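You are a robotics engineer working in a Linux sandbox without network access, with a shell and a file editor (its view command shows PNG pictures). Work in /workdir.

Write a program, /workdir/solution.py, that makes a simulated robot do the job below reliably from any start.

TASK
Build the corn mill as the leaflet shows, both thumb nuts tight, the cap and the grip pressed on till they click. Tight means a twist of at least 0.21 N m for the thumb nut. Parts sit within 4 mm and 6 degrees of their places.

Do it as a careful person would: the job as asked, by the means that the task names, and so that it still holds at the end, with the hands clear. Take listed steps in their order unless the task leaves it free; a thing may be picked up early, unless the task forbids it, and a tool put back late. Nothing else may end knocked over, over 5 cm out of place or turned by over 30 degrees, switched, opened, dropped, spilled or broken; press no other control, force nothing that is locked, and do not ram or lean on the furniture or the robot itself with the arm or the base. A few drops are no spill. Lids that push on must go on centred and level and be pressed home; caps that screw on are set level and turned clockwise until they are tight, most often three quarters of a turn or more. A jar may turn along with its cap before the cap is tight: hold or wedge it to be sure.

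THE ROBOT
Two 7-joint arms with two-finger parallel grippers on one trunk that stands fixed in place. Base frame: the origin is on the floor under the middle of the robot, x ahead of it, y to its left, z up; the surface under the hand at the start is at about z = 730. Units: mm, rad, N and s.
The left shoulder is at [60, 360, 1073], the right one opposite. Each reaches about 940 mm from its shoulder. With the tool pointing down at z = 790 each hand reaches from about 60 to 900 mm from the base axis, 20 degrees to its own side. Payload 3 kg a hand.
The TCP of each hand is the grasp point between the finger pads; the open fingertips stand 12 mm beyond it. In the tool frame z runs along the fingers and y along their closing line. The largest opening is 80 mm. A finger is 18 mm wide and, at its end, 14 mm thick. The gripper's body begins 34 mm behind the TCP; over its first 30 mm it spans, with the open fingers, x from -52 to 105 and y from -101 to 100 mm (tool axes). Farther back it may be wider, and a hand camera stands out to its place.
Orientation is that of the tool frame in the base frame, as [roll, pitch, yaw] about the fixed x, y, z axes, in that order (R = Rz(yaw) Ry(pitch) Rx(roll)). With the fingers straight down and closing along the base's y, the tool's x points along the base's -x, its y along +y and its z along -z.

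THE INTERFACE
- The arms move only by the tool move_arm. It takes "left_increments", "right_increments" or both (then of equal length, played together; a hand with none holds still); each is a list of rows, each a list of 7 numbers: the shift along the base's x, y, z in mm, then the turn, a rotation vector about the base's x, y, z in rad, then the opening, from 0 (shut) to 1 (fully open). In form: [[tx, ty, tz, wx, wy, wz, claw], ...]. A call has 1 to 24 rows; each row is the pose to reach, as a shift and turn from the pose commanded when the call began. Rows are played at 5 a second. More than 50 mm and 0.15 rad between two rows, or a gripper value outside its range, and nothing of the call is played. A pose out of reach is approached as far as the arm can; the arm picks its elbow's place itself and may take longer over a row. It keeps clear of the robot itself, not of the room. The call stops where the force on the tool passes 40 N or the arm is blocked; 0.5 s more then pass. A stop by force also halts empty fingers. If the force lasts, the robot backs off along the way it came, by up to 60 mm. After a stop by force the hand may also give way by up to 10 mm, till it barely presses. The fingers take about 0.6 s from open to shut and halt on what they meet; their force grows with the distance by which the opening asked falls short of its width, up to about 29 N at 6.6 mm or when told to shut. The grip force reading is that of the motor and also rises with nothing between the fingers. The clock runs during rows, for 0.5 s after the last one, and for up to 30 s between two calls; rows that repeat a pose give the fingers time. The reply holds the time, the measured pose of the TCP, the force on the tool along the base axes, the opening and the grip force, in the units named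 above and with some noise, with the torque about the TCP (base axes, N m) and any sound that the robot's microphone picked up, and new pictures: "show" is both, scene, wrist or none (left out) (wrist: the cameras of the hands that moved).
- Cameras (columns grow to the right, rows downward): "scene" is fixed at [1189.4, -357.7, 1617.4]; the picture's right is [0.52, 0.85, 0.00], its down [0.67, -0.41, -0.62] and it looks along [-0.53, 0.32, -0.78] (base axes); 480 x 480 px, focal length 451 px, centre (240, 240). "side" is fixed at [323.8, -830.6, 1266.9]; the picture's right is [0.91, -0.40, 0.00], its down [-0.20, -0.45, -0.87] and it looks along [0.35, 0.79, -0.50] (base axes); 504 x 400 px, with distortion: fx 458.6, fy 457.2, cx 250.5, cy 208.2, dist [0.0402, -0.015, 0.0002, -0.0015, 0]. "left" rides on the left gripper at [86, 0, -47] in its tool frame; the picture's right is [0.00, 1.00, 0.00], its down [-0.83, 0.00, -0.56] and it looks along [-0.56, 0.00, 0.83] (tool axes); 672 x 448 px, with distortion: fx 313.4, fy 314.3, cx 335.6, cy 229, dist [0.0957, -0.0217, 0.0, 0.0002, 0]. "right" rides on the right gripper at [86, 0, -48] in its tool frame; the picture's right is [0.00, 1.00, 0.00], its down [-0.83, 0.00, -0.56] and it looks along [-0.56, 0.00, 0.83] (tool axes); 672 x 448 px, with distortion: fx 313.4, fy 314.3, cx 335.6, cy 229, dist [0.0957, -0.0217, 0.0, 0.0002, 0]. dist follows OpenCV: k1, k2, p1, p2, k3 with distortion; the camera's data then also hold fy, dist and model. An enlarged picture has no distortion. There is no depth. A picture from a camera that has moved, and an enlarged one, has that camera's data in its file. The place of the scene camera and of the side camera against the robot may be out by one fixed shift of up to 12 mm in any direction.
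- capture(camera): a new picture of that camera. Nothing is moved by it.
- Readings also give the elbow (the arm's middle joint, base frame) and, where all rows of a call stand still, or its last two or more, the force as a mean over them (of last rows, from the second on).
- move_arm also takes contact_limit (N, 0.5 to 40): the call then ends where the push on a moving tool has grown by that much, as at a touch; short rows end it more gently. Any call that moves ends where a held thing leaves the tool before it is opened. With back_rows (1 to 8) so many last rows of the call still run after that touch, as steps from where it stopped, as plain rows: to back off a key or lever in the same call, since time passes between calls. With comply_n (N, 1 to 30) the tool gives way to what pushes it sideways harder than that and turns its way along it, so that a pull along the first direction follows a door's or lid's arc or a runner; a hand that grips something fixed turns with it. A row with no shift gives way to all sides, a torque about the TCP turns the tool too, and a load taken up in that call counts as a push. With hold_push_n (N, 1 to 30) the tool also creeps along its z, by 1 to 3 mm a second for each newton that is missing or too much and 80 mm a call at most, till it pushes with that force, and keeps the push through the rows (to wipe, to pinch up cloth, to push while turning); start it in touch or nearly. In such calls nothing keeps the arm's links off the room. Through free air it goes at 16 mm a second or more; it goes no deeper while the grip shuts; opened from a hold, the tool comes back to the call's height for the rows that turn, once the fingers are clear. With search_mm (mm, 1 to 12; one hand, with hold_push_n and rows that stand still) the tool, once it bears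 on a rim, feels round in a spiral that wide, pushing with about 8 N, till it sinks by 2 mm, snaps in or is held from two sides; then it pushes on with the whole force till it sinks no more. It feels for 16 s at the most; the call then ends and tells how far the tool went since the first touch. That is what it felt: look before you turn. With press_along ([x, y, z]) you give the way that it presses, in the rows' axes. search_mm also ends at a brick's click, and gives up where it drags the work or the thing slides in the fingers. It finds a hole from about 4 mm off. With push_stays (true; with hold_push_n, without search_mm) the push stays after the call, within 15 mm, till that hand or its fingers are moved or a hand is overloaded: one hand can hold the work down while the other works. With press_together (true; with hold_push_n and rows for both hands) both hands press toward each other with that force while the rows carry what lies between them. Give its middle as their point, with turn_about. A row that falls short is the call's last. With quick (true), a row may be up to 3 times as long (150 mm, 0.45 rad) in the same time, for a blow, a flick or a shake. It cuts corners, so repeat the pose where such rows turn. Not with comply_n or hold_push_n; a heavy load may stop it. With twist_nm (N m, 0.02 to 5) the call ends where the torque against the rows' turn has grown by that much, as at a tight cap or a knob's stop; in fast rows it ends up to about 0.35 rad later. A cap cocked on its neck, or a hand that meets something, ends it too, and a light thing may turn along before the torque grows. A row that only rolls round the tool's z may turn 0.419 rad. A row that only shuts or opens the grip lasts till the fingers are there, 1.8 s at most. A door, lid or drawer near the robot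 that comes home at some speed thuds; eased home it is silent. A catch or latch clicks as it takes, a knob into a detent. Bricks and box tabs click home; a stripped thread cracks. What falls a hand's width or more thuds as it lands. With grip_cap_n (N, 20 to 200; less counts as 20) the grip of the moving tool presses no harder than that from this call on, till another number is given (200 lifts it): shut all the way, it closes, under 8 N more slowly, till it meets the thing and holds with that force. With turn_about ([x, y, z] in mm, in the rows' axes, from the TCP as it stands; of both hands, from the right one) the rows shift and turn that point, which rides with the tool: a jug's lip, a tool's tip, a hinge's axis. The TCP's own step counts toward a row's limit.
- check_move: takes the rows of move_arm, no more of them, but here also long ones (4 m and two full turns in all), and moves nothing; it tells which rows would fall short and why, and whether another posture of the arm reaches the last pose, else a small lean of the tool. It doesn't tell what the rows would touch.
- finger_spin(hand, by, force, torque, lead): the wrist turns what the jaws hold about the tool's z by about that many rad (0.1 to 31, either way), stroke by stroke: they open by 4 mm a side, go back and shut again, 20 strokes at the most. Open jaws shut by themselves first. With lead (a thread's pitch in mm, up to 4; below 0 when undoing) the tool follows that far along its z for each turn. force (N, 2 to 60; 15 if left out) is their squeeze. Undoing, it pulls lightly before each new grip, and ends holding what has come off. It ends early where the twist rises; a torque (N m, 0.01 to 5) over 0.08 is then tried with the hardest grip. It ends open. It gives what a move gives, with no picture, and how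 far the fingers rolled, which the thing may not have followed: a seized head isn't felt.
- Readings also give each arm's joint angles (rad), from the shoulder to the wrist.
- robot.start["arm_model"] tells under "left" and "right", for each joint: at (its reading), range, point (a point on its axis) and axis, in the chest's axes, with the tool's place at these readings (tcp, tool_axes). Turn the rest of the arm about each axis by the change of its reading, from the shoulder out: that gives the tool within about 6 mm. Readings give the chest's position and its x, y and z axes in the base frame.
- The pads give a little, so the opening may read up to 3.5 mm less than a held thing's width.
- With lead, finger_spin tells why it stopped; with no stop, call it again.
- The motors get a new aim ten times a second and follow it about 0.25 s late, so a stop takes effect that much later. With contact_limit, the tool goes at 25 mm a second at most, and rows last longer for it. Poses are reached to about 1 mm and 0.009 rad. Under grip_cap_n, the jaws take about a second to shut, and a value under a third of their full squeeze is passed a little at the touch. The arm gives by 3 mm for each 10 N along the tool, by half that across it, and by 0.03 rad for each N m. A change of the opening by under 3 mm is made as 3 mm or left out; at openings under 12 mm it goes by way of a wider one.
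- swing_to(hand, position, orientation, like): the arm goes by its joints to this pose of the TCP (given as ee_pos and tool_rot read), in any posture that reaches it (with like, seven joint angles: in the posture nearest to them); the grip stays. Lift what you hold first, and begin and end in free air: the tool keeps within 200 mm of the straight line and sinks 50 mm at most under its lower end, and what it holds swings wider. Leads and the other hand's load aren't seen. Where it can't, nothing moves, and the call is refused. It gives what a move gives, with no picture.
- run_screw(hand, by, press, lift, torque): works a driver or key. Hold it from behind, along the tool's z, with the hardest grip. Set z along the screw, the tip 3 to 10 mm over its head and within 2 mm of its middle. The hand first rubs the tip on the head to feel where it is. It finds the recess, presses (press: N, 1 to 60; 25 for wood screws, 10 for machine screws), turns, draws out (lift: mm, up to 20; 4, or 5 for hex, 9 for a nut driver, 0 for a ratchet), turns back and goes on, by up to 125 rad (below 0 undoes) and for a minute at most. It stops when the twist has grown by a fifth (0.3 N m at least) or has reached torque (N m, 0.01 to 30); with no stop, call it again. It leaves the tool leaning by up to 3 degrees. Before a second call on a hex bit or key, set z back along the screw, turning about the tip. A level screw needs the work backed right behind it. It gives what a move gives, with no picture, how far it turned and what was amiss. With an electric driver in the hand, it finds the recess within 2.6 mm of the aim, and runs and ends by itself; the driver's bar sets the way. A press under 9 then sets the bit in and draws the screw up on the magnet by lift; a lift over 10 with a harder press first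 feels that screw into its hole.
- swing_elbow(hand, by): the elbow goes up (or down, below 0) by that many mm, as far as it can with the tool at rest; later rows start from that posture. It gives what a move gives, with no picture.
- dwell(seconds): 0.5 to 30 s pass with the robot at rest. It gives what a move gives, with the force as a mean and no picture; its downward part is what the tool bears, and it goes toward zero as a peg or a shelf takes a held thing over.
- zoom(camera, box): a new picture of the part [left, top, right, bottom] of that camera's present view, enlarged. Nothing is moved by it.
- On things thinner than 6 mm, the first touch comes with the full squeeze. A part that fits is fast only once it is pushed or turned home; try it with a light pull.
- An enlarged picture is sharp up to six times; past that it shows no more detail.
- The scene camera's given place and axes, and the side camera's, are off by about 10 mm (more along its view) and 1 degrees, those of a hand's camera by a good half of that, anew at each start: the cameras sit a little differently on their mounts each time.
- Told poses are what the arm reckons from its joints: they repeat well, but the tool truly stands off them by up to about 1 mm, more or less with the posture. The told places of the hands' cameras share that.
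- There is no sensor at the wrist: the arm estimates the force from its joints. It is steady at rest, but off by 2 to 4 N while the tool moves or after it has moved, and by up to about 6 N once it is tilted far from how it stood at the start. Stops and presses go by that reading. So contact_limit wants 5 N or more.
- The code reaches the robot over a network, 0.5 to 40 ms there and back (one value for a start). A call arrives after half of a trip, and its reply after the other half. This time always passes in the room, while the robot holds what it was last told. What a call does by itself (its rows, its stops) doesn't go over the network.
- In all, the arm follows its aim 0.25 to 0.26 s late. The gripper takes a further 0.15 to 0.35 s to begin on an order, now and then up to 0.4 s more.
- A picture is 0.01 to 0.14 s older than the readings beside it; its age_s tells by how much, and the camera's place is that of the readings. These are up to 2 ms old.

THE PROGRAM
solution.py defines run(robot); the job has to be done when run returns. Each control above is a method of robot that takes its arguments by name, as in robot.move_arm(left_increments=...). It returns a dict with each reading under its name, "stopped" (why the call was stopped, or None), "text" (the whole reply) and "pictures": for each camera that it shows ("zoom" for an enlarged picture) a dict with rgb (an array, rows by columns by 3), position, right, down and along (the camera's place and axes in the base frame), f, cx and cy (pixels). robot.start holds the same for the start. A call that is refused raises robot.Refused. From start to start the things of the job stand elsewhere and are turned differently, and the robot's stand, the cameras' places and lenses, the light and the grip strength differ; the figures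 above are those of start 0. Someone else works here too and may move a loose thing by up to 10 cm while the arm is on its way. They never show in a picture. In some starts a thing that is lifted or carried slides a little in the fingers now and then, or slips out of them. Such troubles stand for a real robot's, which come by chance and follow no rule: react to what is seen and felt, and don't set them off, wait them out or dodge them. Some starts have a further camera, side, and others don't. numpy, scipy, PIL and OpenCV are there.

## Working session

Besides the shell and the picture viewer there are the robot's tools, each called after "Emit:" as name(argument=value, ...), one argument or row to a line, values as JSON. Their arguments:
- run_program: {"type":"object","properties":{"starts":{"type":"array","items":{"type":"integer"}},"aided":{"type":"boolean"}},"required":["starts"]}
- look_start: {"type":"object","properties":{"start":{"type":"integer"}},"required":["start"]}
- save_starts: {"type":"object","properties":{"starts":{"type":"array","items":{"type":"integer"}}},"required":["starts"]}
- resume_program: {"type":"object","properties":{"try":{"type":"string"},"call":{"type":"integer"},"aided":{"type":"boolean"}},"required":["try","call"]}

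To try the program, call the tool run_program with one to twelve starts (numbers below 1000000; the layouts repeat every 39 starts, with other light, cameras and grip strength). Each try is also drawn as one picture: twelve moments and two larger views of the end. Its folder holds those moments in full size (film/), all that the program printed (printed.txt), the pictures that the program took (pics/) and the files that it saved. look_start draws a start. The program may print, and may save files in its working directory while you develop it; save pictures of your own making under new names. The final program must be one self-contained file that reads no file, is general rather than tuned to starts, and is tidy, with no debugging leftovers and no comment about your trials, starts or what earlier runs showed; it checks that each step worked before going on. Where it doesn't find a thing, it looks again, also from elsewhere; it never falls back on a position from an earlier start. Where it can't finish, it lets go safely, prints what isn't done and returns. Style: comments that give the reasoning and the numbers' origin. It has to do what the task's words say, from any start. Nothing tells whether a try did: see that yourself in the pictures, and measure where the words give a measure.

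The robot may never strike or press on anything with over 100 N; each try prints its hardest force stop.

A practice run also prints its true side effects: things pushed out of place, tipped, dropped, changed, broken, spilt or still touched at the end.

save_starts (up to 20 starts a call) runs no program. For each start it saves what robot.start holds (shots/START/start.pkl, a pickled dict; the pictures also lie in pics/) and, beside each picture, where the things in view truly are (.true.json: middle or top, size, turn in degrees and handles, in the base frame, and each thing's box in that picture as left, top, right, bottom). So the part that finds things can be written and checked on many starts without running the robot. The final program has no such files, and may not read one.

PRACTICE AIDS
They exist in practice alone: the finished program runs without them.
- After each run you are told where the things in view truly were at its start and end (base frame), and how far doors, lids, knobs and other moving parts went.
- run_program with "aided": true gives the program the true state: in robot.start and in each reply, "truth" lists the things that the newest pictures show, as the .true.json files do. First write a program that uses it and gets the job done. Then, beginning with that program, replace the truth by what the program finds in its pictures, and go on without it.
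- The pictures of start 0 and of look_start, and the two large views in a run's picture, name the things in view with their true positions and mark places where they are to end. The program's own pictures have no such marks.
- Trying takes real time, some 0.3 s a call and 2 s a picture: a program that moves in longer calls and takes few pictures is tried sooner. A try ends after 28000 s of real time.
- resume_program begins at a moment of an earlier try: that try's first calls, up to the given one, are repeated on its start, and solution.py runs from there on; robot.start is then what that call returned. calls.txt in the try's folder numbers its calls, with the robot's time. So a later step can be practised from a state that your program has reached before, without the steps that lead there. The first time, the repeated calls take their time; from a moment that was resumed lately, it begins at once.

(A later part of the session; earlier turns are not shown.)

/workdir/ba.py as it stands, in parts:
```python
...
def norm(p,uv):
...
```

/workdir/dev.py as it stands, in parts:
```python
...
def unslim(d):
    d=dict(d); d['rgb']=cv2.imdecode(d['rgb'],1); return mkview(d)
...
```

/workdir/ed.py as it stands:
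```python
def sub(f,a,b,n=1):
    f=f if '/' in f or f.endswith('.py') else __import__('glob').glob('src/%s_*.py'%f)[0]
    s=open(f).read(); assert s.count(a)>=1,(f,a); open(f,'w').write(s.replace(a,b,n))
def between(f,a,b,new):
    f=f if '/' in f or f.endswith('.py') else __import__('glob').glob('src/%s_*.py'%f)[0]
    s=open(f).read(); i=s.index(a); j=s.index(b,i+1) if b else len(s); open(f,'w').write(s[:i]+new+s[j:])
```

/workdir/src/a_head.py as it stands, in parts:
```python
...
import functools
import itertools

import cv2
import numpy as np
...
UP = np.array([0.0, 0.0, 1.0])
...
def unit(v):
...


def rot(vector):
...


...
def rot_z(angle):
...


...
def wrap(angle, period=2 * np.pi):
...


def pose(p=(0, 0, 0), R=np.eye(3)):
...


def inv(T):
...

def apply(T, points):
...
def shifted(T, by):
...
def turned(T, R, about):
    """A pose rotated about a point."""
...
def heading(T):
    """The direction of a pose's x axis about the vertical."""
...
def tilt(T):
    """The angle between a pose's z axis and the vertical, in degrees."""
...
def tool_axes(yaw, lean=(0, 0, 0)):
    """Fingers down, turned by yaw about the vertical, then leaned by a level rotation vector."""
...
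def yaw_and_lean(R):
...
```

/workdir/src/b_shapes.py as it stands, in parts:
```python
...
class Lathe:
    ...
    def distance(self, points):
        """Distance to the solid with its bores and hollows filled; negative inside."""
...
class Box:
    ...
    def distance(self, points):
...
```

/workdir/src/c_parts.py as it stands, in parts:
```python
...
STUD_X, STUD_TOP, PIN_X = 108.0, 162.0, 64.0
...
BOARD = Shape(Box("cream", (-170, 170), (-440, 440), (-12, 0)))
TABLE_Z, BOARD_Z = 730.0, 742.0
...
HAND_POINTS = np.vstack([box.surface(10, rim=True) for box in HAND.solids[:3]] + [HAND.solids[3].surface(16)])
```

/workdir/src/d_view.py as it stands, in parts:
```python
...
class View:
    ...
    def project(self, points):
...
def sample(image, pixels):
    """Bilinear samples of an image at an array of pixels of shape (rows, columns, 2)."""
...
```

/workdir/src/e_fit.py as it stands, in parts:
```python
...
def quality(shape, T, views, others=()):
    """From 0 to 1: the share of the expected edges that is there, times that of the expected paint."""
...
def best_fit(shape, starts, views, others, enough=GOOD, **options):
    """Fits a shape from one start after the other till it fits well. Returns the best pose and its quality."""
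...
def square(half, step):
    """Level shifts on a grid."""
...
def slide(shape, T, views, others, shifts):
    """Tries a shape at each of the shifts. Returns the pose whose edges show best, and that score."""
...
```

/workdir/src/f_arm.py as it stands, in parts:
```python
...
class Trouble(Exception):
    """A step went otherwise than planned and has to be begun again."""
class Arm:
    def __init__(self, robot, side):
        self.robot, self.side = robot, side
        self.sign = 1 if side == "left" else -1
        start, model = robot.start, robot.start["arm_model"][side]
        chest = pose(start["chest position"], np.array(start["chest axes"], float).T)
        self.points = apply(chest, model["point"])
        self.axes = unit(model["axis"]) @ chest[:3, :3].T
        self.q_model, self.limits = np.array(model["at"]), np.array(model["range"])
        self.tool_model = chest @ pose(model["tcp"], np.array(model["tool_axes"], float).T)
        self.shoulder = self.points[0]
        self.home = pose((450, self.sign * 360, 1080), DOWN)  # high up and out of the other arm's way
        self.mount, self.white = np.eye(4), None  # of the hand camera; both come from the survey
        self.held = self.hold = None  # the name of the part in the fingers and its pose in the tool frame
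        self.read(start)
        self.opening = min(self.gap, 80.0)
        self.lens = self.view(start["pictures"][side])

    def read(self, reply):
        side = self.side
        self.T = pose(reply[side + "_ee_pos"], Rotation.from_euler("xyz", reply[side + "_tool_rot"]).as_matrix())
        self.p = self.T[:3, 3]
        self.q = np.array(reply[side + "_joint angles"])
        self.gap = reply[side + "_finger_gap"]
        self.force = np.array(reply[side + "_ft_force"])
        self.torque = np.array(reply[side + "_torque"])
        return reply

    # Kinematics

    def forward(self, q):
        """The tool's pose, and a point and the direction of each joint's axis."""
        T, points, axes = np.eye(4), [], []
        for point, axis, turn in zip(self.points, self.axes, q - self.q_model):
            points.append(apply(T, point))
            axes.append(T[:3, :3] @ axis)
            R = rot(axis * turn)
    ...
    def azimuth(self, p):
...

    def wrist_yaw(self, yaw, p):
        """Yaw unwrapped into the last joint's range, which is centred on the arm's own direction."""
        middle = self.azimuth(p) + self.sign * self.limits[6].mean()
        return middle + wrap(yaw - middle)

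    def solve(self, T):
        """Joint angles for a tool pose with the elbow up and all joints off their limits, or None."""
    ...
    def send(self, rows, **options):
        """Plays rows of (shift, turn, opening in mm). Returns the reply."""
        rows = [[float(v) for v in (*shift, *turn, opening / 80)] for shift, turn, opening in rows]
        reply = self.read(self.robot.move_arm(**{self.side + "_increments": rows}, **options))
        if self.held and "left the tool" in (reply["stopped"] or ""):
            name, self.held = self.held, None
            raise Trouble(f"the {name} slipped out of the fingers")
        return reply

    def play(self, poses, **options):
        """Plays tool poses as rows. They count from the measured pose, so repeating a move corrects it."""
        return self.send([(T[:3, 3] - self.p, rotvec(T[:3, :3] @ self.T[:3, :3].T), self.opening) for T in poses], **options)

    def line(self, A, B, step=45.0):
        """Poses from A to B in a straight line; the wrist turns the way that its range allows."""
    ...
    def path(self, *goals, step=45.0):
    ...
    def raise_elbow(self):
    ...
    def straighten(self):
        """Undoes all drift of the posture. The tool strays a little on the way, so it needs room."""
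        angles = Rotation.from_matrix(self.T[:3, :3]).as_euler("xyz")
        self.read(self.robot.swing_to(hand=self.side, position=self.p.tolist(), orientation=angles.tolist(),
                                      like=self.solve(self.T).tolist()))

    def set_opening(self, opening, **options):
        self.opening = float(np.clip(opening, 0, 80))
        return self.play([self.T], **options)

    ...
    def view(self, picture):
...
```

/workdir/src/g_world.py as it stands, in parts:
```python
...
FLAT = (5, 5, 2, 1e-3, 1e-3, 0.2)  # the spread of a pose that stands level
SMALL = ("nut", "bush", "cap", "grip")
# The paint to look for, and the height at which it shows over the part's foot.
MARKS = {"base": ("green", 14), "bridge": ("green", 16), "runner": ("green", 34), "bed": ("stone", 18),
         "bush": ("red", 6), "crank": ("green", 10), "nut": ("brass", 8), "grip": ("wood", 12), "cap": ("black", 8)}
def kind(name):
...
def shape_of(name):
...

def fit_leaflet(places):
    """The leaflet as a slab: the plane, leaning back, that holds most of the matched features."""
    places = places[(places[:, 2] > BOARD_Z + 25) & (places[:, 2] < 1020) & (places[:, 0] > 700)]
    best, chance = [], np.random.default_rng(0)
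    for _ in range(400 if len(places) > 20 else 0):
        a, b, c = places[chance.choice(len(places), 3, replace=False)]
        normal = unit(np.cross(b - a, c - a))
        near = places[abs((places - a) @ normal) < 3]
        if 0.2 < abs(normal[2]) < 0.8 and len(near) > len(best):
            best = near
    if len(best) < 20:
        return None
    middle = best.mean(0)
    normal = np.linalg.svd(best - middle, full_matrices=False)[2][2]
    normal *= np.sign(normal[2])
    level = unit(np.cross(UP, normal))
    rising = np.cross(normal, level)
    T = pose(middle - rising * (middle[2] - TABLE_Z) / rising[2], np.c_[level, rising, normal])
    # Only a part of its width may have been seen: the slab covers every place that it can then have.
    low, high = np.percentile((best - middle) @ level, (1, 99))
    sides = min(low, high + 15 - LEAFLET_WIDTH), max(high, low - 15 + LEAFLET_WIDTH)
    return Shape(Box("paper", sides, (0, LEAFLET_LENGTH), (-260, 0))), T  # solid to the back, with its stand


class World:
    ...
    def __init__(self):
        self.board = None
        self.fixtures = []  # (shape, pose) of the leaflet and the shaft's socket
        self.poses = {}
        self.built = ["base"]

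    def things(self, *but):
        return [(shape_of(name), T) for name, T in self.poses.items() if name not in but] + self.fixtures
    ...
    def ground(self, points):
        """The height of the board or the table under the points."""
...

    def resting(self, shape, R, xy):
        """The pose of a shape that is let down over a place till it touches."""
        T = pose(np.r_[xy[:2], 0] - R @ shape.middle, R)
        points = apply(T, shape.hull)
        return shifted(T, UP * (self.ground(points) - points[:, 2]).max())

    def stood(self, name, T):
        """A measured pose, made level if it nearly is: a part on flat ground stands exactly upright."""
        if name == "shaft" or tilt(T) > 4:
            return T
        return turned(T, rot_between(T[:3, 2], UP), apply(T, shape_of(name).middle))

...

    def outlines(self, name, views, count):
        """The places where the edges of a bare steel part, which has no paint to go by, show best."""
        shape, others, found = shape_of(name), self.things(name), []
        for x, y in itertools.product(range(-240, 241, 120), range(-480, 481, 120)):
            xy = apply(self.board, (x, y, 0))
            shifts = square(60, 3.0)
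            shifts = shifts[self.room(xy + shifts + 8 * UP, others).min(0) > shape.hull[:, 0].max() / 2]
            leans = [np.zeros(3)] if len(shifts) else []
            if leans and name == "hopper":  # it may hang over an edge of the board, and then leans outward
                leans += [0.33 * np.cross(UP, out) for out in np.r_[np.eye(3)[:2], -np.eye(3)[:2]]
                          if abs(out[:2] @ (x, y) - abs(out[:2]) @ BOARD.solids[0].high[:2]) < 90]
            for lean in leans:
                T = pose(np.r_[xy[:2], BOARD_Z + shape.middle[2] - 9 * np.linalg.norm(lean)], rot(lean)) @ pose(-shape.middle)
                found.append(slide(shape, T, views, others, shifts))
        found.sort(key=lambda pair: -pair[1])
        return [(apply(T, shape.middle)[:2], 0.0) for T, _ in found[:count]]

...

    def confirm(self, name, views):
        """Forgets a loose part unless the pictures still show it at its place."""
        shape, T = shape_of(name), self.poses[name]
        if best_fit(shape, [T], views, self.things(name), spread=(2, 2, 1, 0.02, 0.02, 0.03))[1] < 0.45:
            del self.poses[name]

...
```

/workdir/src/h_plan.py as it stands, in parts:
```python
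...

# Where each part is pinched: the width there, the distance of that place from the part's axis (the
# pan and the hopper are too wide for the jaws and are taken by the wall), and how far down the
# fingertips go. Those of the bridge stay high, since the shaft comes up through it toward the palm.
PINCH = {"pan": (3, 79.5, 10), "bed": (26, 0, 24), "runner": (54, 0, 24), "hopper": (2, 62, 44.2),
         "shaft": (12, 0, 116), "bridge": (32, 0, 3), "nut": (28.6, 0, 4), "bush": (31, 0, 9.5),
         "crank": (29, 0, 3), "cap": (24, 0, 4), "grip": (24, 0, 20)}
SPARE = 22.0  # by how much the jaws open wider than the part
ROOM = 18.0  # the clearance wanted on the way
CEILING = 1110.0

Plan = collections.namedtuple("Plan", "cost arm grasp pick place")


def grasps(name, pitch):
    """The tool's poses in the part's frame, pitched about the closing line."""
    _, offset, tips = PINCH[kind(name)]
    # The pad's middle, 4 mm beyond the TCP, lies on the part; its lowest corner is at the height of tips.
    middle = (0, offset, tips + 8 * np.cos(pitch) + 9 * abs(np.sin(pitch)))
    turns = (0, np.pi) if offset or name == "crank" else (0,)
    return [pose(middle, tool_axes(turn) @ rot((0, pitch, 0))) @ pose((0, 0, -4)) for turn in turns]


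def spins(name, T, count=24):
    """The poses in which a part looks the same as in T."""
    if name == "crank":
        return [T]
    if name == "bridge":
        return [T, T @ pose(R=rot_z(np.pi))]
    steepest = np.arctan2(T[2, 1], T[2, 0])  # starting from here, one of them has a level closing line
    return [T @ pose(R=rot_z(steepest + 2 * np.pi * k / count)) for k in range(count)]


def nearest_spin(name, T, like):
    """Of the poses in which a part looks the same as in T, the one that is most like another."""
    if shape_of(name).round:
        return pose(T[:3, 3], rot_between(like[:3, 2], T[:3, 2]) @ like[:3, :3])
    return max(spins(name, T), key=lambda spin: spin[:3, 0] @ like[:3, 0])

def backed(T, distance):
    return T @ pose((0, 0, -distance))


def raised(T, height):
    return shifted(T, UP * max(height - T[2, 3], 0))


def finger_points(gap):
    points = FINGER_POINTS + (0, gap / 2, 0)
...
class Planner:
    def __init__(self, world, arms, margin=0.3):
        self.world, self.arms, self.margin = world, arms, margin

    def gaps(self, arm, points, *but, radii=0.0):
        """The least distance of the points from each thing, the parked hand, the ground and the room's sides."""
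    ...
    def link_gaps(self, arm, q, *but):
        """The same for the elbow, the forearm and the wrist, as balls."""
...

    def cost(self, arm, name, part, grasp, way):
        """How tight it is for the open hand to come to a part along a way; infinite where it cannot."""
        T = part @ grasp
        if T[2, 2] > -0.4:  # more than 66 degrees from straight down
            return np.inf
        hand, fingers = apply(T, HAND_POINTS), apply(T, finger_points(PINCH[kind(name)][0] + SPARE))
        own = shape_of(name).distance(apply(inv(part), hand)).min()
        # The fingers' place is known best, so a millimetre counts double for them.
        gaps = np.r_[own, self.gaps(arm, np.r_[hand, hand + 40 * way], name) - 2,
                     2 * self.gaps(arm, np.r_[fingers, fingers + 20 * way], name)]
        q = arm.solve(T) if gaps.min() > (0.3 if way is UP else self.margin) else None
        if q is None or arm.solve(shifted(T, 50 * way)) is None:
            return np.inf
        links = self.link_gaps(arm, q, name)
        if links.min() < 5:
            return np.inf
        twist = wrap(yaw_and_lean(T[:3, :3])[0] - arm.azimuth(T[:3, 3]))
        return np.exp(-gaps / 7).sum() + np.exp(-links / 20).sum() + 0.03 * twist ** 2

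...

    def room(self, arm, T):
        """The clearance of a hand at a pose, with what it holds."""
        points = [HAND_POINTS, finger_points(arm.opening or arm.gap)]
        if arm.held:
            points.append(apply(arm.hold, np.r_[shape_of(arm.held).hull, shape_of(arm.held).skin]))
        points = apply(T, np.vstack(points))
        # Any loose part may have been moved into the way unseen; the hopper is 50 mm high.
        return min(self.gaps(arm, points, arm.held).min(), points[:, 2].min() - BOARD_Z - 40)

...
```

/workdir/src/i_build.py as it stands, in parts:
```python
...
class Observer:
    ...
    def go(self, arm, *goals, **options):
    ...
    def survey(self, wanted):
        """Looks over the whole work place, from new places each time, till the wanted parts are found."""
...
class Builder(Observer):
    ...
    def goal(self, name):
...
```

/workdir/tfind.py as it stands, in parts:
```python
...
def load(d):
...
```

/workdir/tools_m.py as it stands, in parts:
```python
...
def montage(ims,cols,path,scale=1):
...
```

View /workdir/runs/023_start0/film.png

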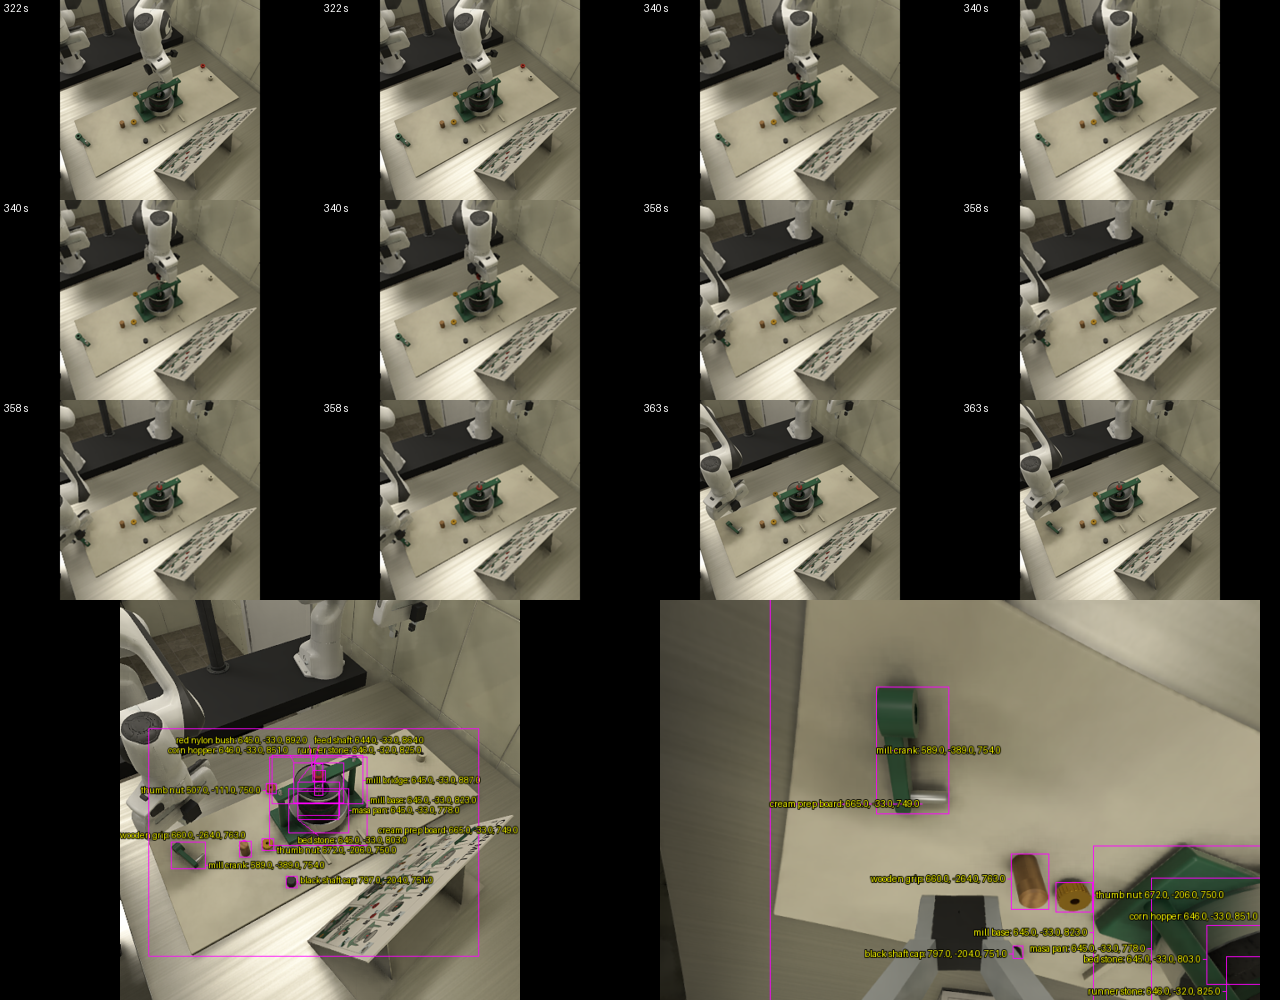

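```bash
cd /workdir; cut -c1-420 runs/021_start0/printed.txt | tail -22; grep -n "shaft" runs/012_start0/printed.txt | cut -c1-160; cat runs/023_start0/printed.txt | head -12 | cut -c1-200
```

```text
[257 274s] t 419.5 p [ 643.9 -141.1  908.6] yaw 1.00 lean 0.007 F [ 2.9 -0.3 -0.7] M [0.11 0.01 0.07] gap 28.1 q [ 0.1   0.44  0.27  1.93 -0.15  0.79 -0.54] el 27 None
[258 283s] t 420.8 p [ 643.9 -141.1  908.5] yaw 0.59 lean 0.007 F [-1.  -1.1 -2.7] M [ 0.06 -0.15  0.05] gap 28.1 q [ 0.16  0.43  0.21  1.94 -0.12  0.78 -0.16] el 21 None
[259 291s] t 422.2 p [ 643.9 -141.2  908.5] yaw 0.19 lean 0.007 F [-0.8 -0.1 -2.5] M [-0.14  0.01 -0.01] gap 28.1 q [ 0.23  0.42  0.14  1.94 -0.08  0.78  0.22] el 14 None
[260 299s] t 423.5 p [ 644.1 -141.2  908.9] yaw -0.21 lean 0.004 F [-1.4 -0.7  1.6] M [-0.19 -0.05  0.05] gap 27.5 q [ 0.28  0.42  0.08  1.93 -0.04  0.79  0.59] el 8 None
[261 305s] t 424.8 p [ 644.1 -141.4  908.9] yaw -0.60 lean 0.004 F [-2.  -1.4 -1.7] M [ 0.1  -0.33  0.16] gap 27.5 q [ 0.35  0.42  0.01  1.93 -0.01  0.79  0.97] el 1 None
[262 310s] t 426.1 p [ 644.3 -141.7  909.9] yaw -1.01 lean 0.005 F [ 0.9 -0.4  0.5] M [-0.06  0.05 -0.03] gap 28.1 q [ 0.41  0.42 -0.05  1.93  0.02  0.79  1.35] el 5 None
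[263 314s] t 428.4 p [ 644.3 -141.7  909.8] yaw -1.01 lean 0.005 F [-1.3 -0.2  0.5] M [-0.01 -0.09 -0.07] gap 36.0 q [ 0.41  0.42 -0.05  1.93  0.02  0.79  1.35] el 5 None
[264 316s]   fit 12 main nut at [ 644.5 -140.6  891.9] tilt 0.2 d=[-0.5  -0.16 -0.72] r=[ 0.2  0.  -0. ] q 0.94
[264 316s] nut foot 149.8894657643375
[265 318s] t 430.7 p [ 644.5 -141.1  909.1] yaw 2.00 lean 0.002 F [-1.2 -1.1 -0.8] M [-0.08 -0.06  0.02] gap 36.0 q [-0.04  0.46  0.43  1.92 -0.26  0.81 -1.47] el 44 None
[266 326s] t 432.2 p [ 644.2 -141.2  909.3] yaw 1.99 lean 0.002 F [-2.3 -3.1  2.2] M [ 0.08  0.01 -0.02] gap 27.5 q [-0.04  0.46  0.43  1.93 -0.26  0.81 -1.47] el 44 None
[267 333s] t 433.5 p [ 644.3 -141.3  909.3] yaw 1.90 lean 0.007 F [-0.3 -1.7  0.6] M [ 0.19 -0.24  0.15] gap 27.9 q [-0.03  0.46  0.42  1.92 -0.24  0.81 -1.39] el 43 None
[268 337s] t 434.9 p [ 644.2 -141.   909.2] yaw 1.80 lean 0.009 F [-1.2  2.2  0.7] M [ 0.15 -0.15  0.13] gap 28.2 q [-0.02  0.46  0.4   1.93 -0.23  0.81 -1.29] el 41 None
[269 343s] t 436.2 p [ 644.1 -141.8  909. ] yaw 1.69 lean 0.005 F [-2.6 -0.9  1.6] M [ 0.11 -0.24 -0.02] gap 28.4 q [-0.    0.45  0.38  1.92 -0.22  0.81 -1.2 ] el 39 None
[270 349s] t 437.5 p [ 644.  -141.5  909. ] yaw 1.59 lean 0.006 F [0.7 0.4 0.7] M [ 0.03 -0.04  0.1 ] gap 28.2 q [ 0.01  0.45  0.37  1.93 -0.21  0.81 -1.1 ] el 37 None
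[271 355s] t 438.8 p [ 643.9 -141.8  908.9] yaw 1.49 lean 0.006 F [-0.6 -0.3 -0.7] M [-0.1   0.04 -0.07] gap 27.7 q [ 0.03  0.45  0.35  1.93 -0.2   0.8  -1.  ] el 35 None
[272 362s] t 440.2 p [ 643.9 -141.3  908.9] yaw 1.40 lean 0.005 F [-0.3  1.1  0.1] M [-0.2  -0.12  0.38] gap 27.5 q [ 0.04  0.45  0.34  1.93 -0.19  0.8  -0.93] el 34 None
[273 379s]     move_arm r {'twist_nm': 0.3} p [ 643.7 -141.3  908.9] F [-2.3, -1.1, 0.7] M [-0.07, -0.23, 0.08] gap 27.7 
[273 379s] t 443.9 p [ 643.7 -141.3  908.9] yaw 0.40 lean 0.000 F [-2.3 -1.1  0.7] M [-0.07 -0.23  0.08] gap 27.7 q [ 0.2   0.43  0.17  1.93 -0.1   0.79  0.03] el 17 None
[274 383s] t 445.4 p [ 643.7 -141.3  908.9] yaw 0.40 lean 0.000 F [-2.2 -1.6  0.7] M [ 0.04 -0.24  0.03] gap 35.7 q [ 0.2   0.43  0.17  1.93 -0.1   0.79  0.03] el 17 None
[275 431s]     finger_spin r {'hand': 'right', 'by': 2, 'force': 60, 'torque': 0.25, 'lead': 1.25} p [ 643.7 -141.3  908.9] F [-1.5, -1.5, 1.3] M [-0.01, -0.2, 0.06] gap 42.7 fingers rolled: 0.035 | strokes: 2 | stopped: the twist at the wrist rose to the torque asked for
[275 431s] end
29:[ 30  72s] find shaft [640. 353. 811.] t1 2.9s
60:[ 60 152s] plan shaft left cost 1.17 pick [643. 351. 872.] yaw -31 lean 37 place [648. -32. 923.] yaw 28 lean 36 2.8s
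195:[167 381s] plan shaft left cost 0.17 pick [641. 352. 869.] yaw -1 lean 1 place [646. -33. 920.] yaw -39 lean 0 0.4s
196:[167 381s] ==== pick shaft
199:[170 386s]   fit 23 pick shaft at [639.5 352.5 741. ] tilt 0.4 d=[-0.16 -0.78  0.12] r=[-0.5  0.   0. ] q 0.86
209:[180 404s]   fit 24 look_in_hand shaft at [647.1 -34.1 905.7] tilt 0.4 d=[ 1.1  -0.7  -0.07] r=[-0.4 -0.2 -0. ] q 0.75
218:shaft short of home by 1.3
221:[190 423s]   fit 27 place shaft at [645.5 -32.3 793.2] tilt 0.3 d=[-0.25  0.37  1.6 ] r=[ 0.1  0.3 -0. ] q 0.88
303:    self.go(arm, shifted(arm.T, 35 * (T[:3, 2] if name == "shaft" and tilt(T) < 10 else UP)), step=15.0)
[211   1s]     dwell r {'seconds': 0.5} p [ 450.2 -360.  1082.9] F [-1.8, -0.9, 0.5] M [-0.18, -0.28, 0.09] gap 53.7 
[211   1s] ==== pick bush
[211   4s] plan bush left cost 1.29 pick [526. 384. 764.] yaw -0 lean 0 place [646. -33. 904.] yaw -87 lean 0 3.3s
[213   8s]     swing_elbow l {'hand': 'left', 'by': 150} p [626.7  29.2 966.3] F [1.8, -2.0, 2.1] M [0.2, 0.24, -0.16] gap 53.9 left hand out of reach, approached as far as the arm can: row 1
[215  12s]   fit 1 look_at_loose bush at [526.3 384.  741.9] tilt 0.1 d=[-0.01  0.4  -0.11] r=[-0.1  0.  -0. ] q 0.99 
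[216  15s]     move_arm l {'contact_limit': 10} p [526.5 384.5 763.3] F [0.0, -0.5, 0.7] M [0.2, 0.12, -0.15] gap 53.9 
[220  26s]   fit 2 look_in_hand bush at [646.6 -32.3 961.8] tilt 0.7 d=[0.64 0.78 0.33] r=[ 0.3 -0.3 -0. ] q 0.98 
[220  26s] look_in_hand hold [ 0.74  0.69 21.17] [-0.01 -0.01 -1.  ] 1.7s
[221  28s]   fit 3 look_at_mill base at [646.  -32.7 741.8] tilt 0.0 d=[ 0.44 -0.01 -0.15] r=[-0.  -0.   0.1] q 0.00 
[222  29s]   fit 4 look_at_mill shaft at [645.3 -32.6 794. ] tilt 0.1 d=[-0.25  0.08  0.01] r=[-0.  -0.1 -0. ] q 0.98 
[225  42s]     move_arm l {'contact_limit': 7.0} p [645.3 -33.4 904.4] F [-0.5, -0.9, 0.6] M [0.07, -0.04, -0.24] gap 29.6 stopped in row 3 (left hand): TOUCH
[225  42s] lower foot h 141.2 off [ 0.65 -0.13] 12.8s
```

```bash
cd /workdir && python3 - <<'E'
from dev import *
F=pickle.load(open('runs/012_start0/fits.pkl','rb'))
ims=[]
for f in F:
    if f['name']=='shaft':
        print(f['n'],f['who'])
        v=unslim(f['views'][-1]); ims.append((255*(v.rgb[...,::-1]/255.)**.7).astype(np.uint8)[::-1,::-1])
import os
print(os.listdir('start0/pics'))
S=pickle.load(open('runs/012_start0/survey.pkl','rb')) if os.path.exists('runs/012_start0/survey.pkl') else None
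print(type(S), len(S) if S else 0)
montage(ims,3,'m1.png',0.8)
E
ls runs/008_start0/pics | head -40 | tr '\n' ' '; cat runs/008_start0/printed.txt | head -20 | cut -c1-150
```

```text
23 pick
24 look_in_hand
27 place
['000_scene.png', '000_left.json', '000_left.png', '000_scene.json', '000_right.png', '000_side.json', '000_right.json', '000_side.png']
<class 'NoneType'> 0
000_left.json 000_left.png 000_right.json 000_right.png 000_scene.json 000_scene.png 000_side.json 000_side.png 003_left.json 003_left.png 004_zoom.json 004_zoom.png 005_zoom.json 005_zoom.png 008_left.json 008_left.png 009_zoom.json 009_zoom.png 010_zoom.json 010_zoom.png 012_left.json 012_left.png 013_zoom.json 013_zoom.png 014_zoom.json 014_zoom.png 017_left.json 017_left.png 018_zoom.json 018_zoom.png 019_zoom.json 019_zoom.png 020_zoom.json 020_zoom.png 022_left.json 022_left.png 023_zoom.json 023_zoom.png 024_zoom.json 024_zoom.png left None [-0.   0.5  0.4] [-0.04  0.    0.04 -0.   -0.01  0.01  0.01] [649. 260. 931.]
left None [-0.2 -0.2 -0.7] [ 0.04  0.   -0.04 -0.    0.02  0.   -0.01] [732. 199. 962.]
left None [ 0.1 -0.1  0.6] [-0.15  0.01  0.17 -0.01 -0.09  0.01  0.05] [721. 310. 963.]
no ik (780, 260, 770) 0 0.4
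left None [-0.1  0.4 -1. ] [-0.17 -0.    0.19 -0.    0.13  0.   -0.09] [454. 300. 963.]
left None [-0.2 -0.1  0.5] [-0.49  0.01  0.5   0.   -0.05  0.    0.03] [559. 189. 977.]
left None [ 0.7 -0.3 -0.1] [-0.21 -0.    0.21  0.    0.04 -0.01 -0.02] [519. 360. 987.]
left None [-0.1  0.2  0. ] [-0.22  0.01  0.27  0.   -0.09 -0.    0.07] [ 623.  300. 1004.]
right None [-0.  -0.3  0.5] [-0.44 -0.    0.44  0.    0.    0.   -0.01] [ 495.  -33. 1008.]
right None [ 0.5 -0.7 -0.6] [-0.34  0.01  0.35  0.   -0.05 -0.    0.03] [ 580. -116. 1033.]
right None [-0.1  0.5  0.3] [-0.27  0.01  0.3  -0.   -0.1   0.01  0.06] [ 558.   27. 1034.]
no ik (645, -33, 800) 0 0.5
right None [-0.8 -0.2 -0. ] [-0.02 -0.    0.02  0.    0.01 -0.   -0.01] [ 491. -300.  947.]
right None [ 0.1  0.  -0.1] [ 0.12 -0.   -0.12  0.   -0.01  0.    0.01] [ 552. -357.  969.]
right None [0.5 0.2 0.3] [-0.   -0.    0.    0.   -0.01 -0.    0.01] [ 565. -230.  969.]
right None [ 0.2 -0.2 -0.7] [-0.02  0.    0.02 -0.   -0.01  0.    0.  ] [ 642. -300.  985.]
100.07980799674988
```

View /workdir/m1.png

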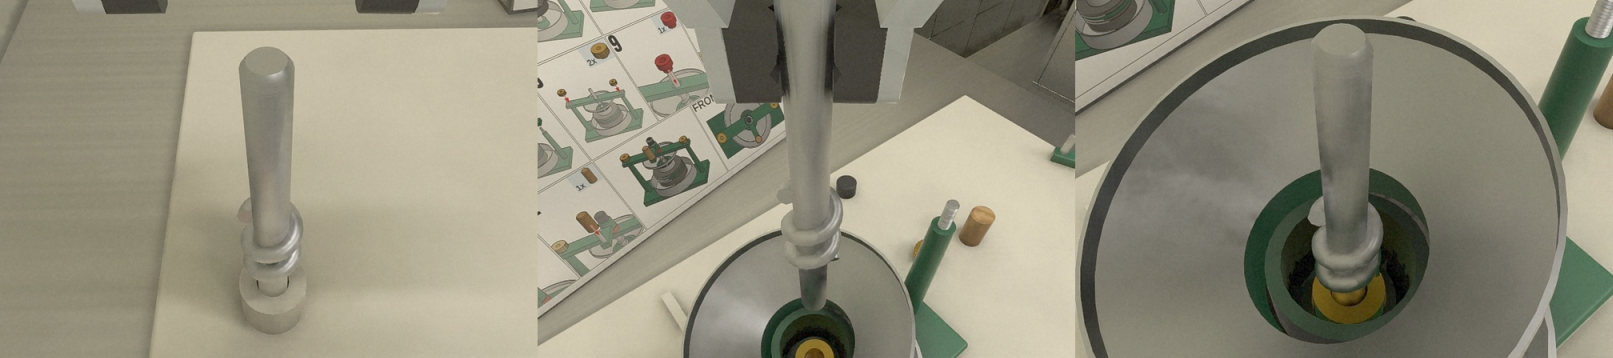

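```bash
cd /workdir && grep -n "gap" runs/012_start0/printed.txt | grep -E "gap [0-9]\.[0-9]" | cut -c1-170 | head -8; cp -r src src_v1 && python3 - <<'E'
from ed import *
# ---------------- planner ----------------
between('h','# Where each part is pinched','def spins(', '''# Where each part is pinched: the width there, the distance of that place from the part's axis (the
# pan and the hopper are too wide for the jaws and are taken by the wall), and how far down the
# fingertips go. Those of the bridge stay high, since the shaft comes up through it toward the palm.
# A crank that lies on its side is stood up by its pin.
PINCH = {"pan": (3, 79.5, 10), "bed": (26, 0, 24), "runner": (54, 0, 24), "hopper": (2, 62, 44.2),
         "shaft": (12, 0, 116), "bridge": (32, 0, 3), "nut": (28.6, 0, 4), "bush": (31, 0, 9.5),
         "crank": (29, 0, 3), "pin": (10, PIN_X, 14), "cap": (24, 0, 4), "grip": (24, 0, 20)}
PITCHES = np.radians([12, 24, 36, 45, 54, 63, 76, 90, 104, 117, 126, 135, 144])
SPARE = 22.0  # by how much the jaws open wider than the part
ROOM = 18.0  # the clearance wanted on the way
STEEPEST = 1.15  # rad: how far the tool may lean
CEILING = 1110.0

Grasp = collections.namedtuple("Grasp", "T width cost")  # T is the tool's pose in the part's frame
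Plan = collections.namedtuple("Plan", "cost arm grasp pick place")


def grasps(name, T, goal):
    """The ways to pinch a part, pitched about the closing line."""
    fallen = max(tilt(T), tilt(goal)) > 30
    pinch = "pin" if name == "crank" and fallen and goal[2, 3] < BOARD_Z + 20 else kind(name)
    width, offset, tips = PINCH[pinch]
    frame = pose(R=rot_z(-np.pi / 2 * (pinch == "pin")))
    pitches = [0] if offset and tilt(T) < 10 else [0, *PITCHES, *-PITCHES]
    turns = (0, np.pi) if offset or name == "crank" else (0,)
    # On a lying part the fingers may have to stay back a little, to keep off the ground.
    for pitch, turn, back in itertools.product(pitches, turns, (0, 3, 7) if fallen else (0,)):
        # The pad's middle, 4 mm beyond the TCP, lies on the part; its foremost corner reaches to tips,
        # or nearly to the top of a part that is taken from its foot's side.
        corner = 8 * abs(np.cos(pitch)) + 9 * abs(np.sin(pitch))
        height = tips + corner if abs(pitch) < 1.6 else shape_of(name).hull[:, 2].max() - 1.5 - corner
        tool = pose((0, offset, height), tool_axes(turn) @ rot((0, pitch, 0)))
        yield Grasp(backed(frame @ tool, 4 + back), width, back / 5)


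''')
between('h','def backed(','def raised(', '''def backed(T, distance):
    return T @ pose((0, 0, -distance))


def leaning(tool):
    return np.arccos(np.clip(-tool[2, 2], -1, 1))


''')
sub('h','''        self.world, self.arms, self.margin = world, arms, margin
''','''        self.world, self.arms, self.margin = world, arms, margin
        self.shunned = []  # (arm, tool pose) of plans that went wrong
''')
between('h','    def cost(self','    def room(self', '''    def cost(self, arm, name, part, grasp, placing):
        """How tight it is for the open hand to come to a part, or to leave it upward; infinite where it cannot."""
        T = part @ grasp.T
        way, margin = (UP, 0.3) if placing else (-T[:3, 2], self.margin)
        hand, fingers = apply(T, HAND_POINTS), apply(T, finger_points(grasp.width + SPARE))
        if leaning(T) > STEEPEST or min(hand[:, 2].min(), fingers[:, 2].min()) < TABLE_Z:
            return np.inf
        own = shape_of(name).distance(apply(inv(part), hand)).min()
        # The fingers' place is known best, so a millimetre counts double for them.
        gaps = np.r_[own, self.gaps(arm, np.r_[hand, hand + 40 * way], name) - 2,
                     2 * self.gaps(arm, np.r_[fingers, fingers + 20 * way], name)]
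        q = arm.solve(T) if gaps.min() > margin else None
        if q is None or arm.solve(shifted(T, 50 * way)) is None:
            return np.inf
        links = self.link_gaps(arm, q, name)
        if links.min() < 5:
            return np.inf
        twist = wrap(yaw_and_lean(T[:3, :3])[0] - arm.azimuth(T[:3, 3]))
        failures = sum(other is arm and np.linalg.norm((P - T)[:3] / (0.5, 0.5, 0.5, 40)) < 1 for other, P in self.shunned)
        return (np.exp(-gaps / 7).sum() + np.exp(-links / 20).sum() + 0.03 * twist ** 2 + 2 * failures
                + LEAN_COST[placing] * leaning(T))

    def plan(self, name, T, goal):
        """The arm and the grasp that suit a part both at T and at its goal, or None."""
        ends, candidates, best = (spins(name, T), spins(name, goal)), [], None
        for grasp in grasps(name, T, goal):
            leans = [min(leaning(part @ grasp.T) for part in end) for end in ends]
            for arm in self.arms if max(leans) < STEEPEST else ():
                cost = grasp.cost + max(0, -arm.sign * (T[1, 3] - goal[1, 3])) / 200  # rather not across the mill
                candidates.append((cost + np.dot(LEAN_COST, leans), cost, arm, grasp))
        for least, cost, arm, grasp in sorted(candidates, key=lambda candidate: candidate[0]):
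            if best and least + 0.4 > best.cost:
                break
            parts = []
            for placing, end in enumerate(ends):
                costs = [self.cost(arm, name, part, grasp, placing) for part in end if cost < np.inf] or [0]
                cost += min(costs)
                parts.append(end[np.argmin(costs)])
            if cost < (best.cost if best else np.inf):
                best = Plan(cost, arm, grasp, *parts)
        return best

    def spots(self, name):
        """Free places for a part on the table in front of the board, the best first: the pose in which
        it is let go, and the one into which it then falls. Close over the ground the hand can tip
        a part by 75 degrees only, and its weight has to do the rest of a quarter turn."""
        world, shape = self.world, shape_of(name)
        ways = [] if name == "shaft" else [(0, 0), (0.3, 0)] + [(-0.3, 0)] * (name == "crank")
        if kind(name) in (*SMALL, "shaft"):
            ways += [(np.pi / 2, np.pi / 2), (np.pi / 2 + 0.3, np.pi / 2)]
        for tips in ways:
            found = []
            for x, y, turn in itertools.product((-215, -250, -285), range(-300, 301, 50), range(2, 10 if tips[0] else 3)):
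                T, settled = (world.resting(shape, rot_z(turn * np.pi / 4) @ rot((tip, 0, 0)), apply(world.board, (x, y, 0)))
                              for tip in tips)
                room = world.room(apply(T, shape.hull), world.things(name)).min()
                if room > 30 and T[0, 3] > 370:  # nearer to the trunk the arms are cramped
                    far = np.linalg.norm(T[:2, 3] - world.poses[name][:2, 3])
                    found.append((far / 5 - min(room, 90), T, settled))
            for _, T, settled in sorted(found, key=lambda entry: entry[0])[:40 if tips[0] else 8]:
                yield T, settled

''')
sub('h','CEILING = 1110.0\n','LEAN_COST = (0.8, 1.8)  # for each rad, in taking a part and in placing it\nCEILING = 1110.0\n')

# ---------------- arm ----------------
sub('f','''        self.held = self.hold = None  # the name of the part in the fingers and its pose in the tool frame
''','''        self.held = self.hold = None  # the name of the part in the fingers and its pose in the tool frame
        self.held_width, self.clicks = 0.0, 0
''')
between('f','''        self.force = np.array''','    # Kinematics','''        self.clicks += bool(re.search("heard:.*(snap|click)", reply.get("text", "")))
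        if self.held and (self.gap < 0.4 * self.held_width or "left the tool" in (reply["stopped"] or "")):
            name, self.held = self.held, None
            raise Trouble(f"the {name} slipped out of the fingers")
        return reply

''')
between('f','''        reply = self.read(self.robot.move_arm(''','    def play(','''        return self.read(self.robot.move_arm(**{self.side + "_increments": rows}, **options))

''')
between('f','''        angles = Rotation.from_matrix(self.T''','    def set_opening','''        angles, q = Rotation.from_matrix(self.T[:3, :3]).as_euler("xyz"), self.solve(self.T)
        try:
            if q is not None:
                self.read(self.robot.swing_to(hand=self.side, position=self.p.tolist(), orientation=angles.tolist(), like=q.tolist()))
        except self.robot.Refused:
            self.raise_elbow()

''')
sub('a','import itertools\n','import itertools\nimport re\n')
sub('f','''    def wrist_yaw(self, yaw, p):
        """Yaw unwrapped into the last joint's range, which is centred on the arm's own direction."""
        middle = self.azimuth(p) + self.sign * self.limits[6].mean()
        return middle + wrap(yaw - middle)
''','''    def middle_yaw(self, p):
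        """The tool's yaw at a place with the last joint in the middle of its range."""
        return self.azimuth(p) + self.sign * self.limits[6].mean()

    def wrist_yaw(self, yaw, p, within=np.pi):
        """Yaw unwrapped into the last joint's range."""
        return self.middle_yaw(p) + np.clip(wrap(yaw - self.middle_yaw(p)), -within, within)

    def upright(self, T):
        """A tool pose without its lean, and with the last joint well off its limits."""
        return pose(T[:3, 3], tool_axes(self.wrist_yaw(yaw_and_lean(T[:3, :3])[0], T[:3, 3], 2.5)))
''')

# ---------------- world ----------------
sub('g','''def fit_leaflet(places):''','''def bearing(name, T):
    """The direction about the vertical in which a part points, or a round one leans."""
    return np.arctan2(T[1, 2], T[0, 2]) if shape_of(name).round else heading(T)


def right_way_round(name, T, view):
    """The cap, the grip and the shaft have nearly the same outline end for end. Turns the pose round
    if the picture shows the dark bore, or the worm, at the other end."""
    shape, wrong = shape_of(name), False
    sight = unit(apply(inv(T), view.eye) - shape.middle)
    if name in ("cap", "grip") and abs(sight[2]) > 0.4:
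        t, z = np.linspace(0, 2 * np.pi, 24), 2 * shape.middle[2] * (sight[2] > 0)
        rings = apply(T, [np.c_[r * np.cos(t), r * np.sin(t), 0 * t + z] for r in (3.0, 8.3)])
        inner, outer = np.median(sample(view.smooth, view.project(rings)).mean(2), axis=1)
        wrong = (inner < 0.75 * outer) == (sight[2] > 0)
    elif name == "shaft" and tilt(T) > 45:
        across = unit(np.cross(sight, UP))
        lines = apply(T, [np.outer(np.arange(42, 99.5, 0.5), UP) + side * across for side in range(-8, 9, 2)])
        rough = abs(np.diff(sample(view.smooth, view.project(lines)).mean(2), axis=1))
        wrong = rough[:, -34:].mean() > rough[:, :34].mean()
    return T @ turned(np.eye(4), rot((np.pi, 0, 0)), shape.middle) if wrong else T


def fit_leaflet(places):''')
sub('g','''        self.built = ["base"]
''','''        self.built = ["base"]
        self.absent = []  # (name, place) where a close look did not find a part
''')
between('g','    def resting(self','    def stood(', '''    def resting(self, shape, R, xy, level=None):
        """The pose of a shape that is let down over a place till it touches the ground, or a level."""
        T = pose(np.r_[xy[:2], 0] - R @ shape.middle, R)
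        points = apply(T, shape.hull)
        return shifted(T, UP * ((level or self.ground(points)) - points[:, 2]).max())

    def level(self, name):
        """The height of what bears a part, or None where that is the ground."""
        points = apply(self.poses[name], shape_of(name).hull)
        return points[:, 2].min() if (points[:, 2] - self.ground(points)).min() > 6 else None

''')
between('g','    def outlines(self','    def confirm(', '''    def outlines(self, name, views, count, lying=False):
        """The places where the edges of a bare steel part, which has no paint to go by, show best."""
        shape, others, found = shape_of(name), self.things(name), []
        for x, y in itertools.product(range(-240, 241, 120), range(-480, 481, 120)):
            xy = apply(self.board, (x, y, 0))
            shifts = square(60, 3.0)
            shifts = shifts[self.room(xy + shifts + 8 * UP, others).min(0) > shape.hull[:, 0].max() / 2]
            if lying:
                angle, turns = LYING[name]
                starts = [self.resting(shape, rot_z(turn) @ rot((0, angle, 0)), xy) for turn in turns]
            else:
                leans = [np.zeros(3)]
                if name == "hopper":  # it may hang over an edge of the board, and then leans outward
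                    leans += [0.33 * np.cross(UP, out) for out in np.r_[np.eye(3)[:2], -np.eye(3)[:2]]
                              if abs(out[:2] @ (x, y) - abs(out[:2]) @ BOARD.solids[0].high[:2]) < 90]
                starts = [pose(np.r_[xy[:2], BOARD_Z + shape.middle[2] - 9 * np.linalg.norm(lean)], rot(lean))
                          @ pose(-shape.middle) for lean in leans]
            found += [slide(shape, T, views, others, shifts) for T in starts if len(shifts)]
        found.sort(key=lambda pair: -pair[1])
        return [(apply(T, shape.middle)[:2], bearing(name, T)) for T, _ in found[:count]]

    @staticmethod
    def attitudes(name, turn):
        """The ways in which a part may lie, in groups, the usual first."""
        def tipped(angle, count):
            return [rot(rot_z(turn + 2 * np.pi * k / count)[:, 1] * angle) @ rot_z(turn) for k in range(count)]
        yield [rot_z(turn)]
        if name not in ("base", "shaft"):
            yield tipped(0.28, 8)
        if kind(name) in SMALL:
            yield tipped(np.pi / 2, 16) + tipped(0.95, 12)
            yield tipped(np.pi, 1)
        elif name == "crank":
            yield [rot_z(turn + off) @ rot((side, 0, 0)) for side in (np.pi / 2, -np.pi / 2) for off in (-0.15, 0, 0.15)]
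        elif name in LYING:
            yield tipped(LYING[name][0], 1)

    def lie(self, name, views, enough, xy, turn, level=None):
        """The pose of a loose part near a place that fits the pictures best, and its quality."""
        shape, others, best = shape_of(name), self.things(name), (None, -1.0)
        shifts = square(9, 1.5) if level is None else square(30, 2.0)
        for group in self.attitudes(name, turn):
            starts = [self.resting(shape, R, xy, level) for R in group]
            if name == "bridge":  # it lies on two rests, 8 mm high
                starts += [shifted(T, 8 * UP) for T in starts]
            starts = sorted((slide(shape, T, views, others, shifts) for T in starts), key=lambda pair: -pair[1])
            spread = FLAT if abs(group[0][2, 2]) > 0.99 and name != "shaft" else (5, 5, 3, 0.2, 0.2, 0.2)
            found = best_fit(shape, [T for T, _ in starts[:4]], views, others, reach=4.0, spread=spread)
            # A tilted pose has more freedom to fit, so it has to fit clearly better.
            best = found if found[1] > best[1] + 0.04 else best
            if best[1] > enough:
                break
        return best

    def places(self, name, views, in_mill):
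        """Where a part may be, the likeliest first. in_mill lists poses in which it may have stuck there."""
        yield from (self.patches if kind(name) in MARKS else self.outlines)(name, views, 3)
        yield from ((apply(T, shape_of(name).middle), heading(T), T[2, 3]) for T in in_mill)
        if name in LYING:
            yield from self.outlines(name, views, 3, lying=True)

    def find(self, name, views, in_mill=()):
        """Looks for a loose part anywhere in the pictures and notes its pose. Returns the fit's quality."""
        best = (None, 0.0)
        for place in self.places(name, views, in_mill):
            T, seen = self.lie(name, views, SURE, *place)
            doubts = sum(kind(other) == kind(name) and np.linalg.norm(at - T[:3, 3]) < 15 for other, at in self.absent)
            best = max(best, (T, seen * 0.8 ** doubts), key=lambda pair: pair[1])
            if best[1] > SURE:
                break
        if best[1] > 0.25:
            self.poses[name] = best[0]
        return best[1]

''')
sub('g','''spread=(2, 2, 1, 0.02, 0.02, 0.03))[1] < 0.45:''','''spread=(2, 2, 1, 0.02, 0.02, 0.03))[1] < SURE:''')
sub('g','''# The paint to look for''','''SURE = 0.55  # a fit in the survey's pictures, which are coarse, that ends the search
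# Bare steel parts that have fallen over: their tilt, and the headings to try.
LYING = {"shaft": (np.pi / 2, np.radians(range(0, 180, 5))), "hopper": (0.93, np.radians(range(0, 360, 15)))}
# The paint to look for''')
E
grep -n "force\b\|\.torque" src/*.py | grep -v '#' | head
```

```text
99:[ 86 229s]     move_arm l {} p [570.3 284.9 763.4] F [0.5, 0.9, 2.4] M [-0.17, -0.03, -0.13] gap 2.7 left joints allow a turn about the tool's z of: [4.538, -2.618]
100:[ 87 231s]     move_arm l {} p [569.7 285.4 797.6] F [0.6, 1.6, -3.1] M [0.05, 0.24, -0.18] gap 2.7 left joints allow a turn about the tool's z of: [4.538, -2.618]
101:[ 88 239s]     move_arm l {} p [727.  -35.7 922.5] F [0.5, -0.3, -2.3] M [0.07, -0.08, -0.28] gap 2.7 left joints allow a turn about the tool's z of: [2.793, -3.142]
102:[ 89 240s]     move_arm l {} p [727.4 -35.9 922.9] F [0.2, -0.5, -1.9] M [0.11, -0.08, -0.22] gap 2.7 left joints allow a turn about the tool's z of: [2.793, -3.142]
106:[ 92 245s]     move_arm l {} p [724.5 -37.3 813.7] F [-0.1, -1.0, -1.7] M [0.12, -0.21, -0.34] gap 2.7 left joints allow a turn about the tool's z of: [2.793, -3.142]
107:[ 93 247s]     move_arm l {} p [724.9 -38.3 802.7] F [0.9, -0.9, -2.0] M [0.34, 0.14, -0.24] gap 2.7 left joints allow a turn about the tool's z of: [2.793, -3.142]
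108:[ 94 249s]     move_arm l {} p [725.  -38.6 802.9] F [1.9, -1.0, -3.1] M [0.39, 0.24, -0.28] gap 2.7 left joints allow a turn about the tool's z of: [2.793, -3.142]
109:[ 95 250s]     move_arm l {} p [724.8 -38.2 803.7] F [1.9, -1.9, -1.8] M [0.55, 0.18, -0.21] gap 2.7 left joints allow a turn about the tool's z of: [2.793, -3.142]
src/i_build.py:406:                reply = arm.read(self.robot.finger_spin(hand=arm.side, by=2, force=60, torque=TIGHT, lead=PITCH))
src/i_build.py:414:        for force in (26, 30):
src/i_build.py:417:            reply = arm.play([arm.T] * 8, hold_push_n=force)
```

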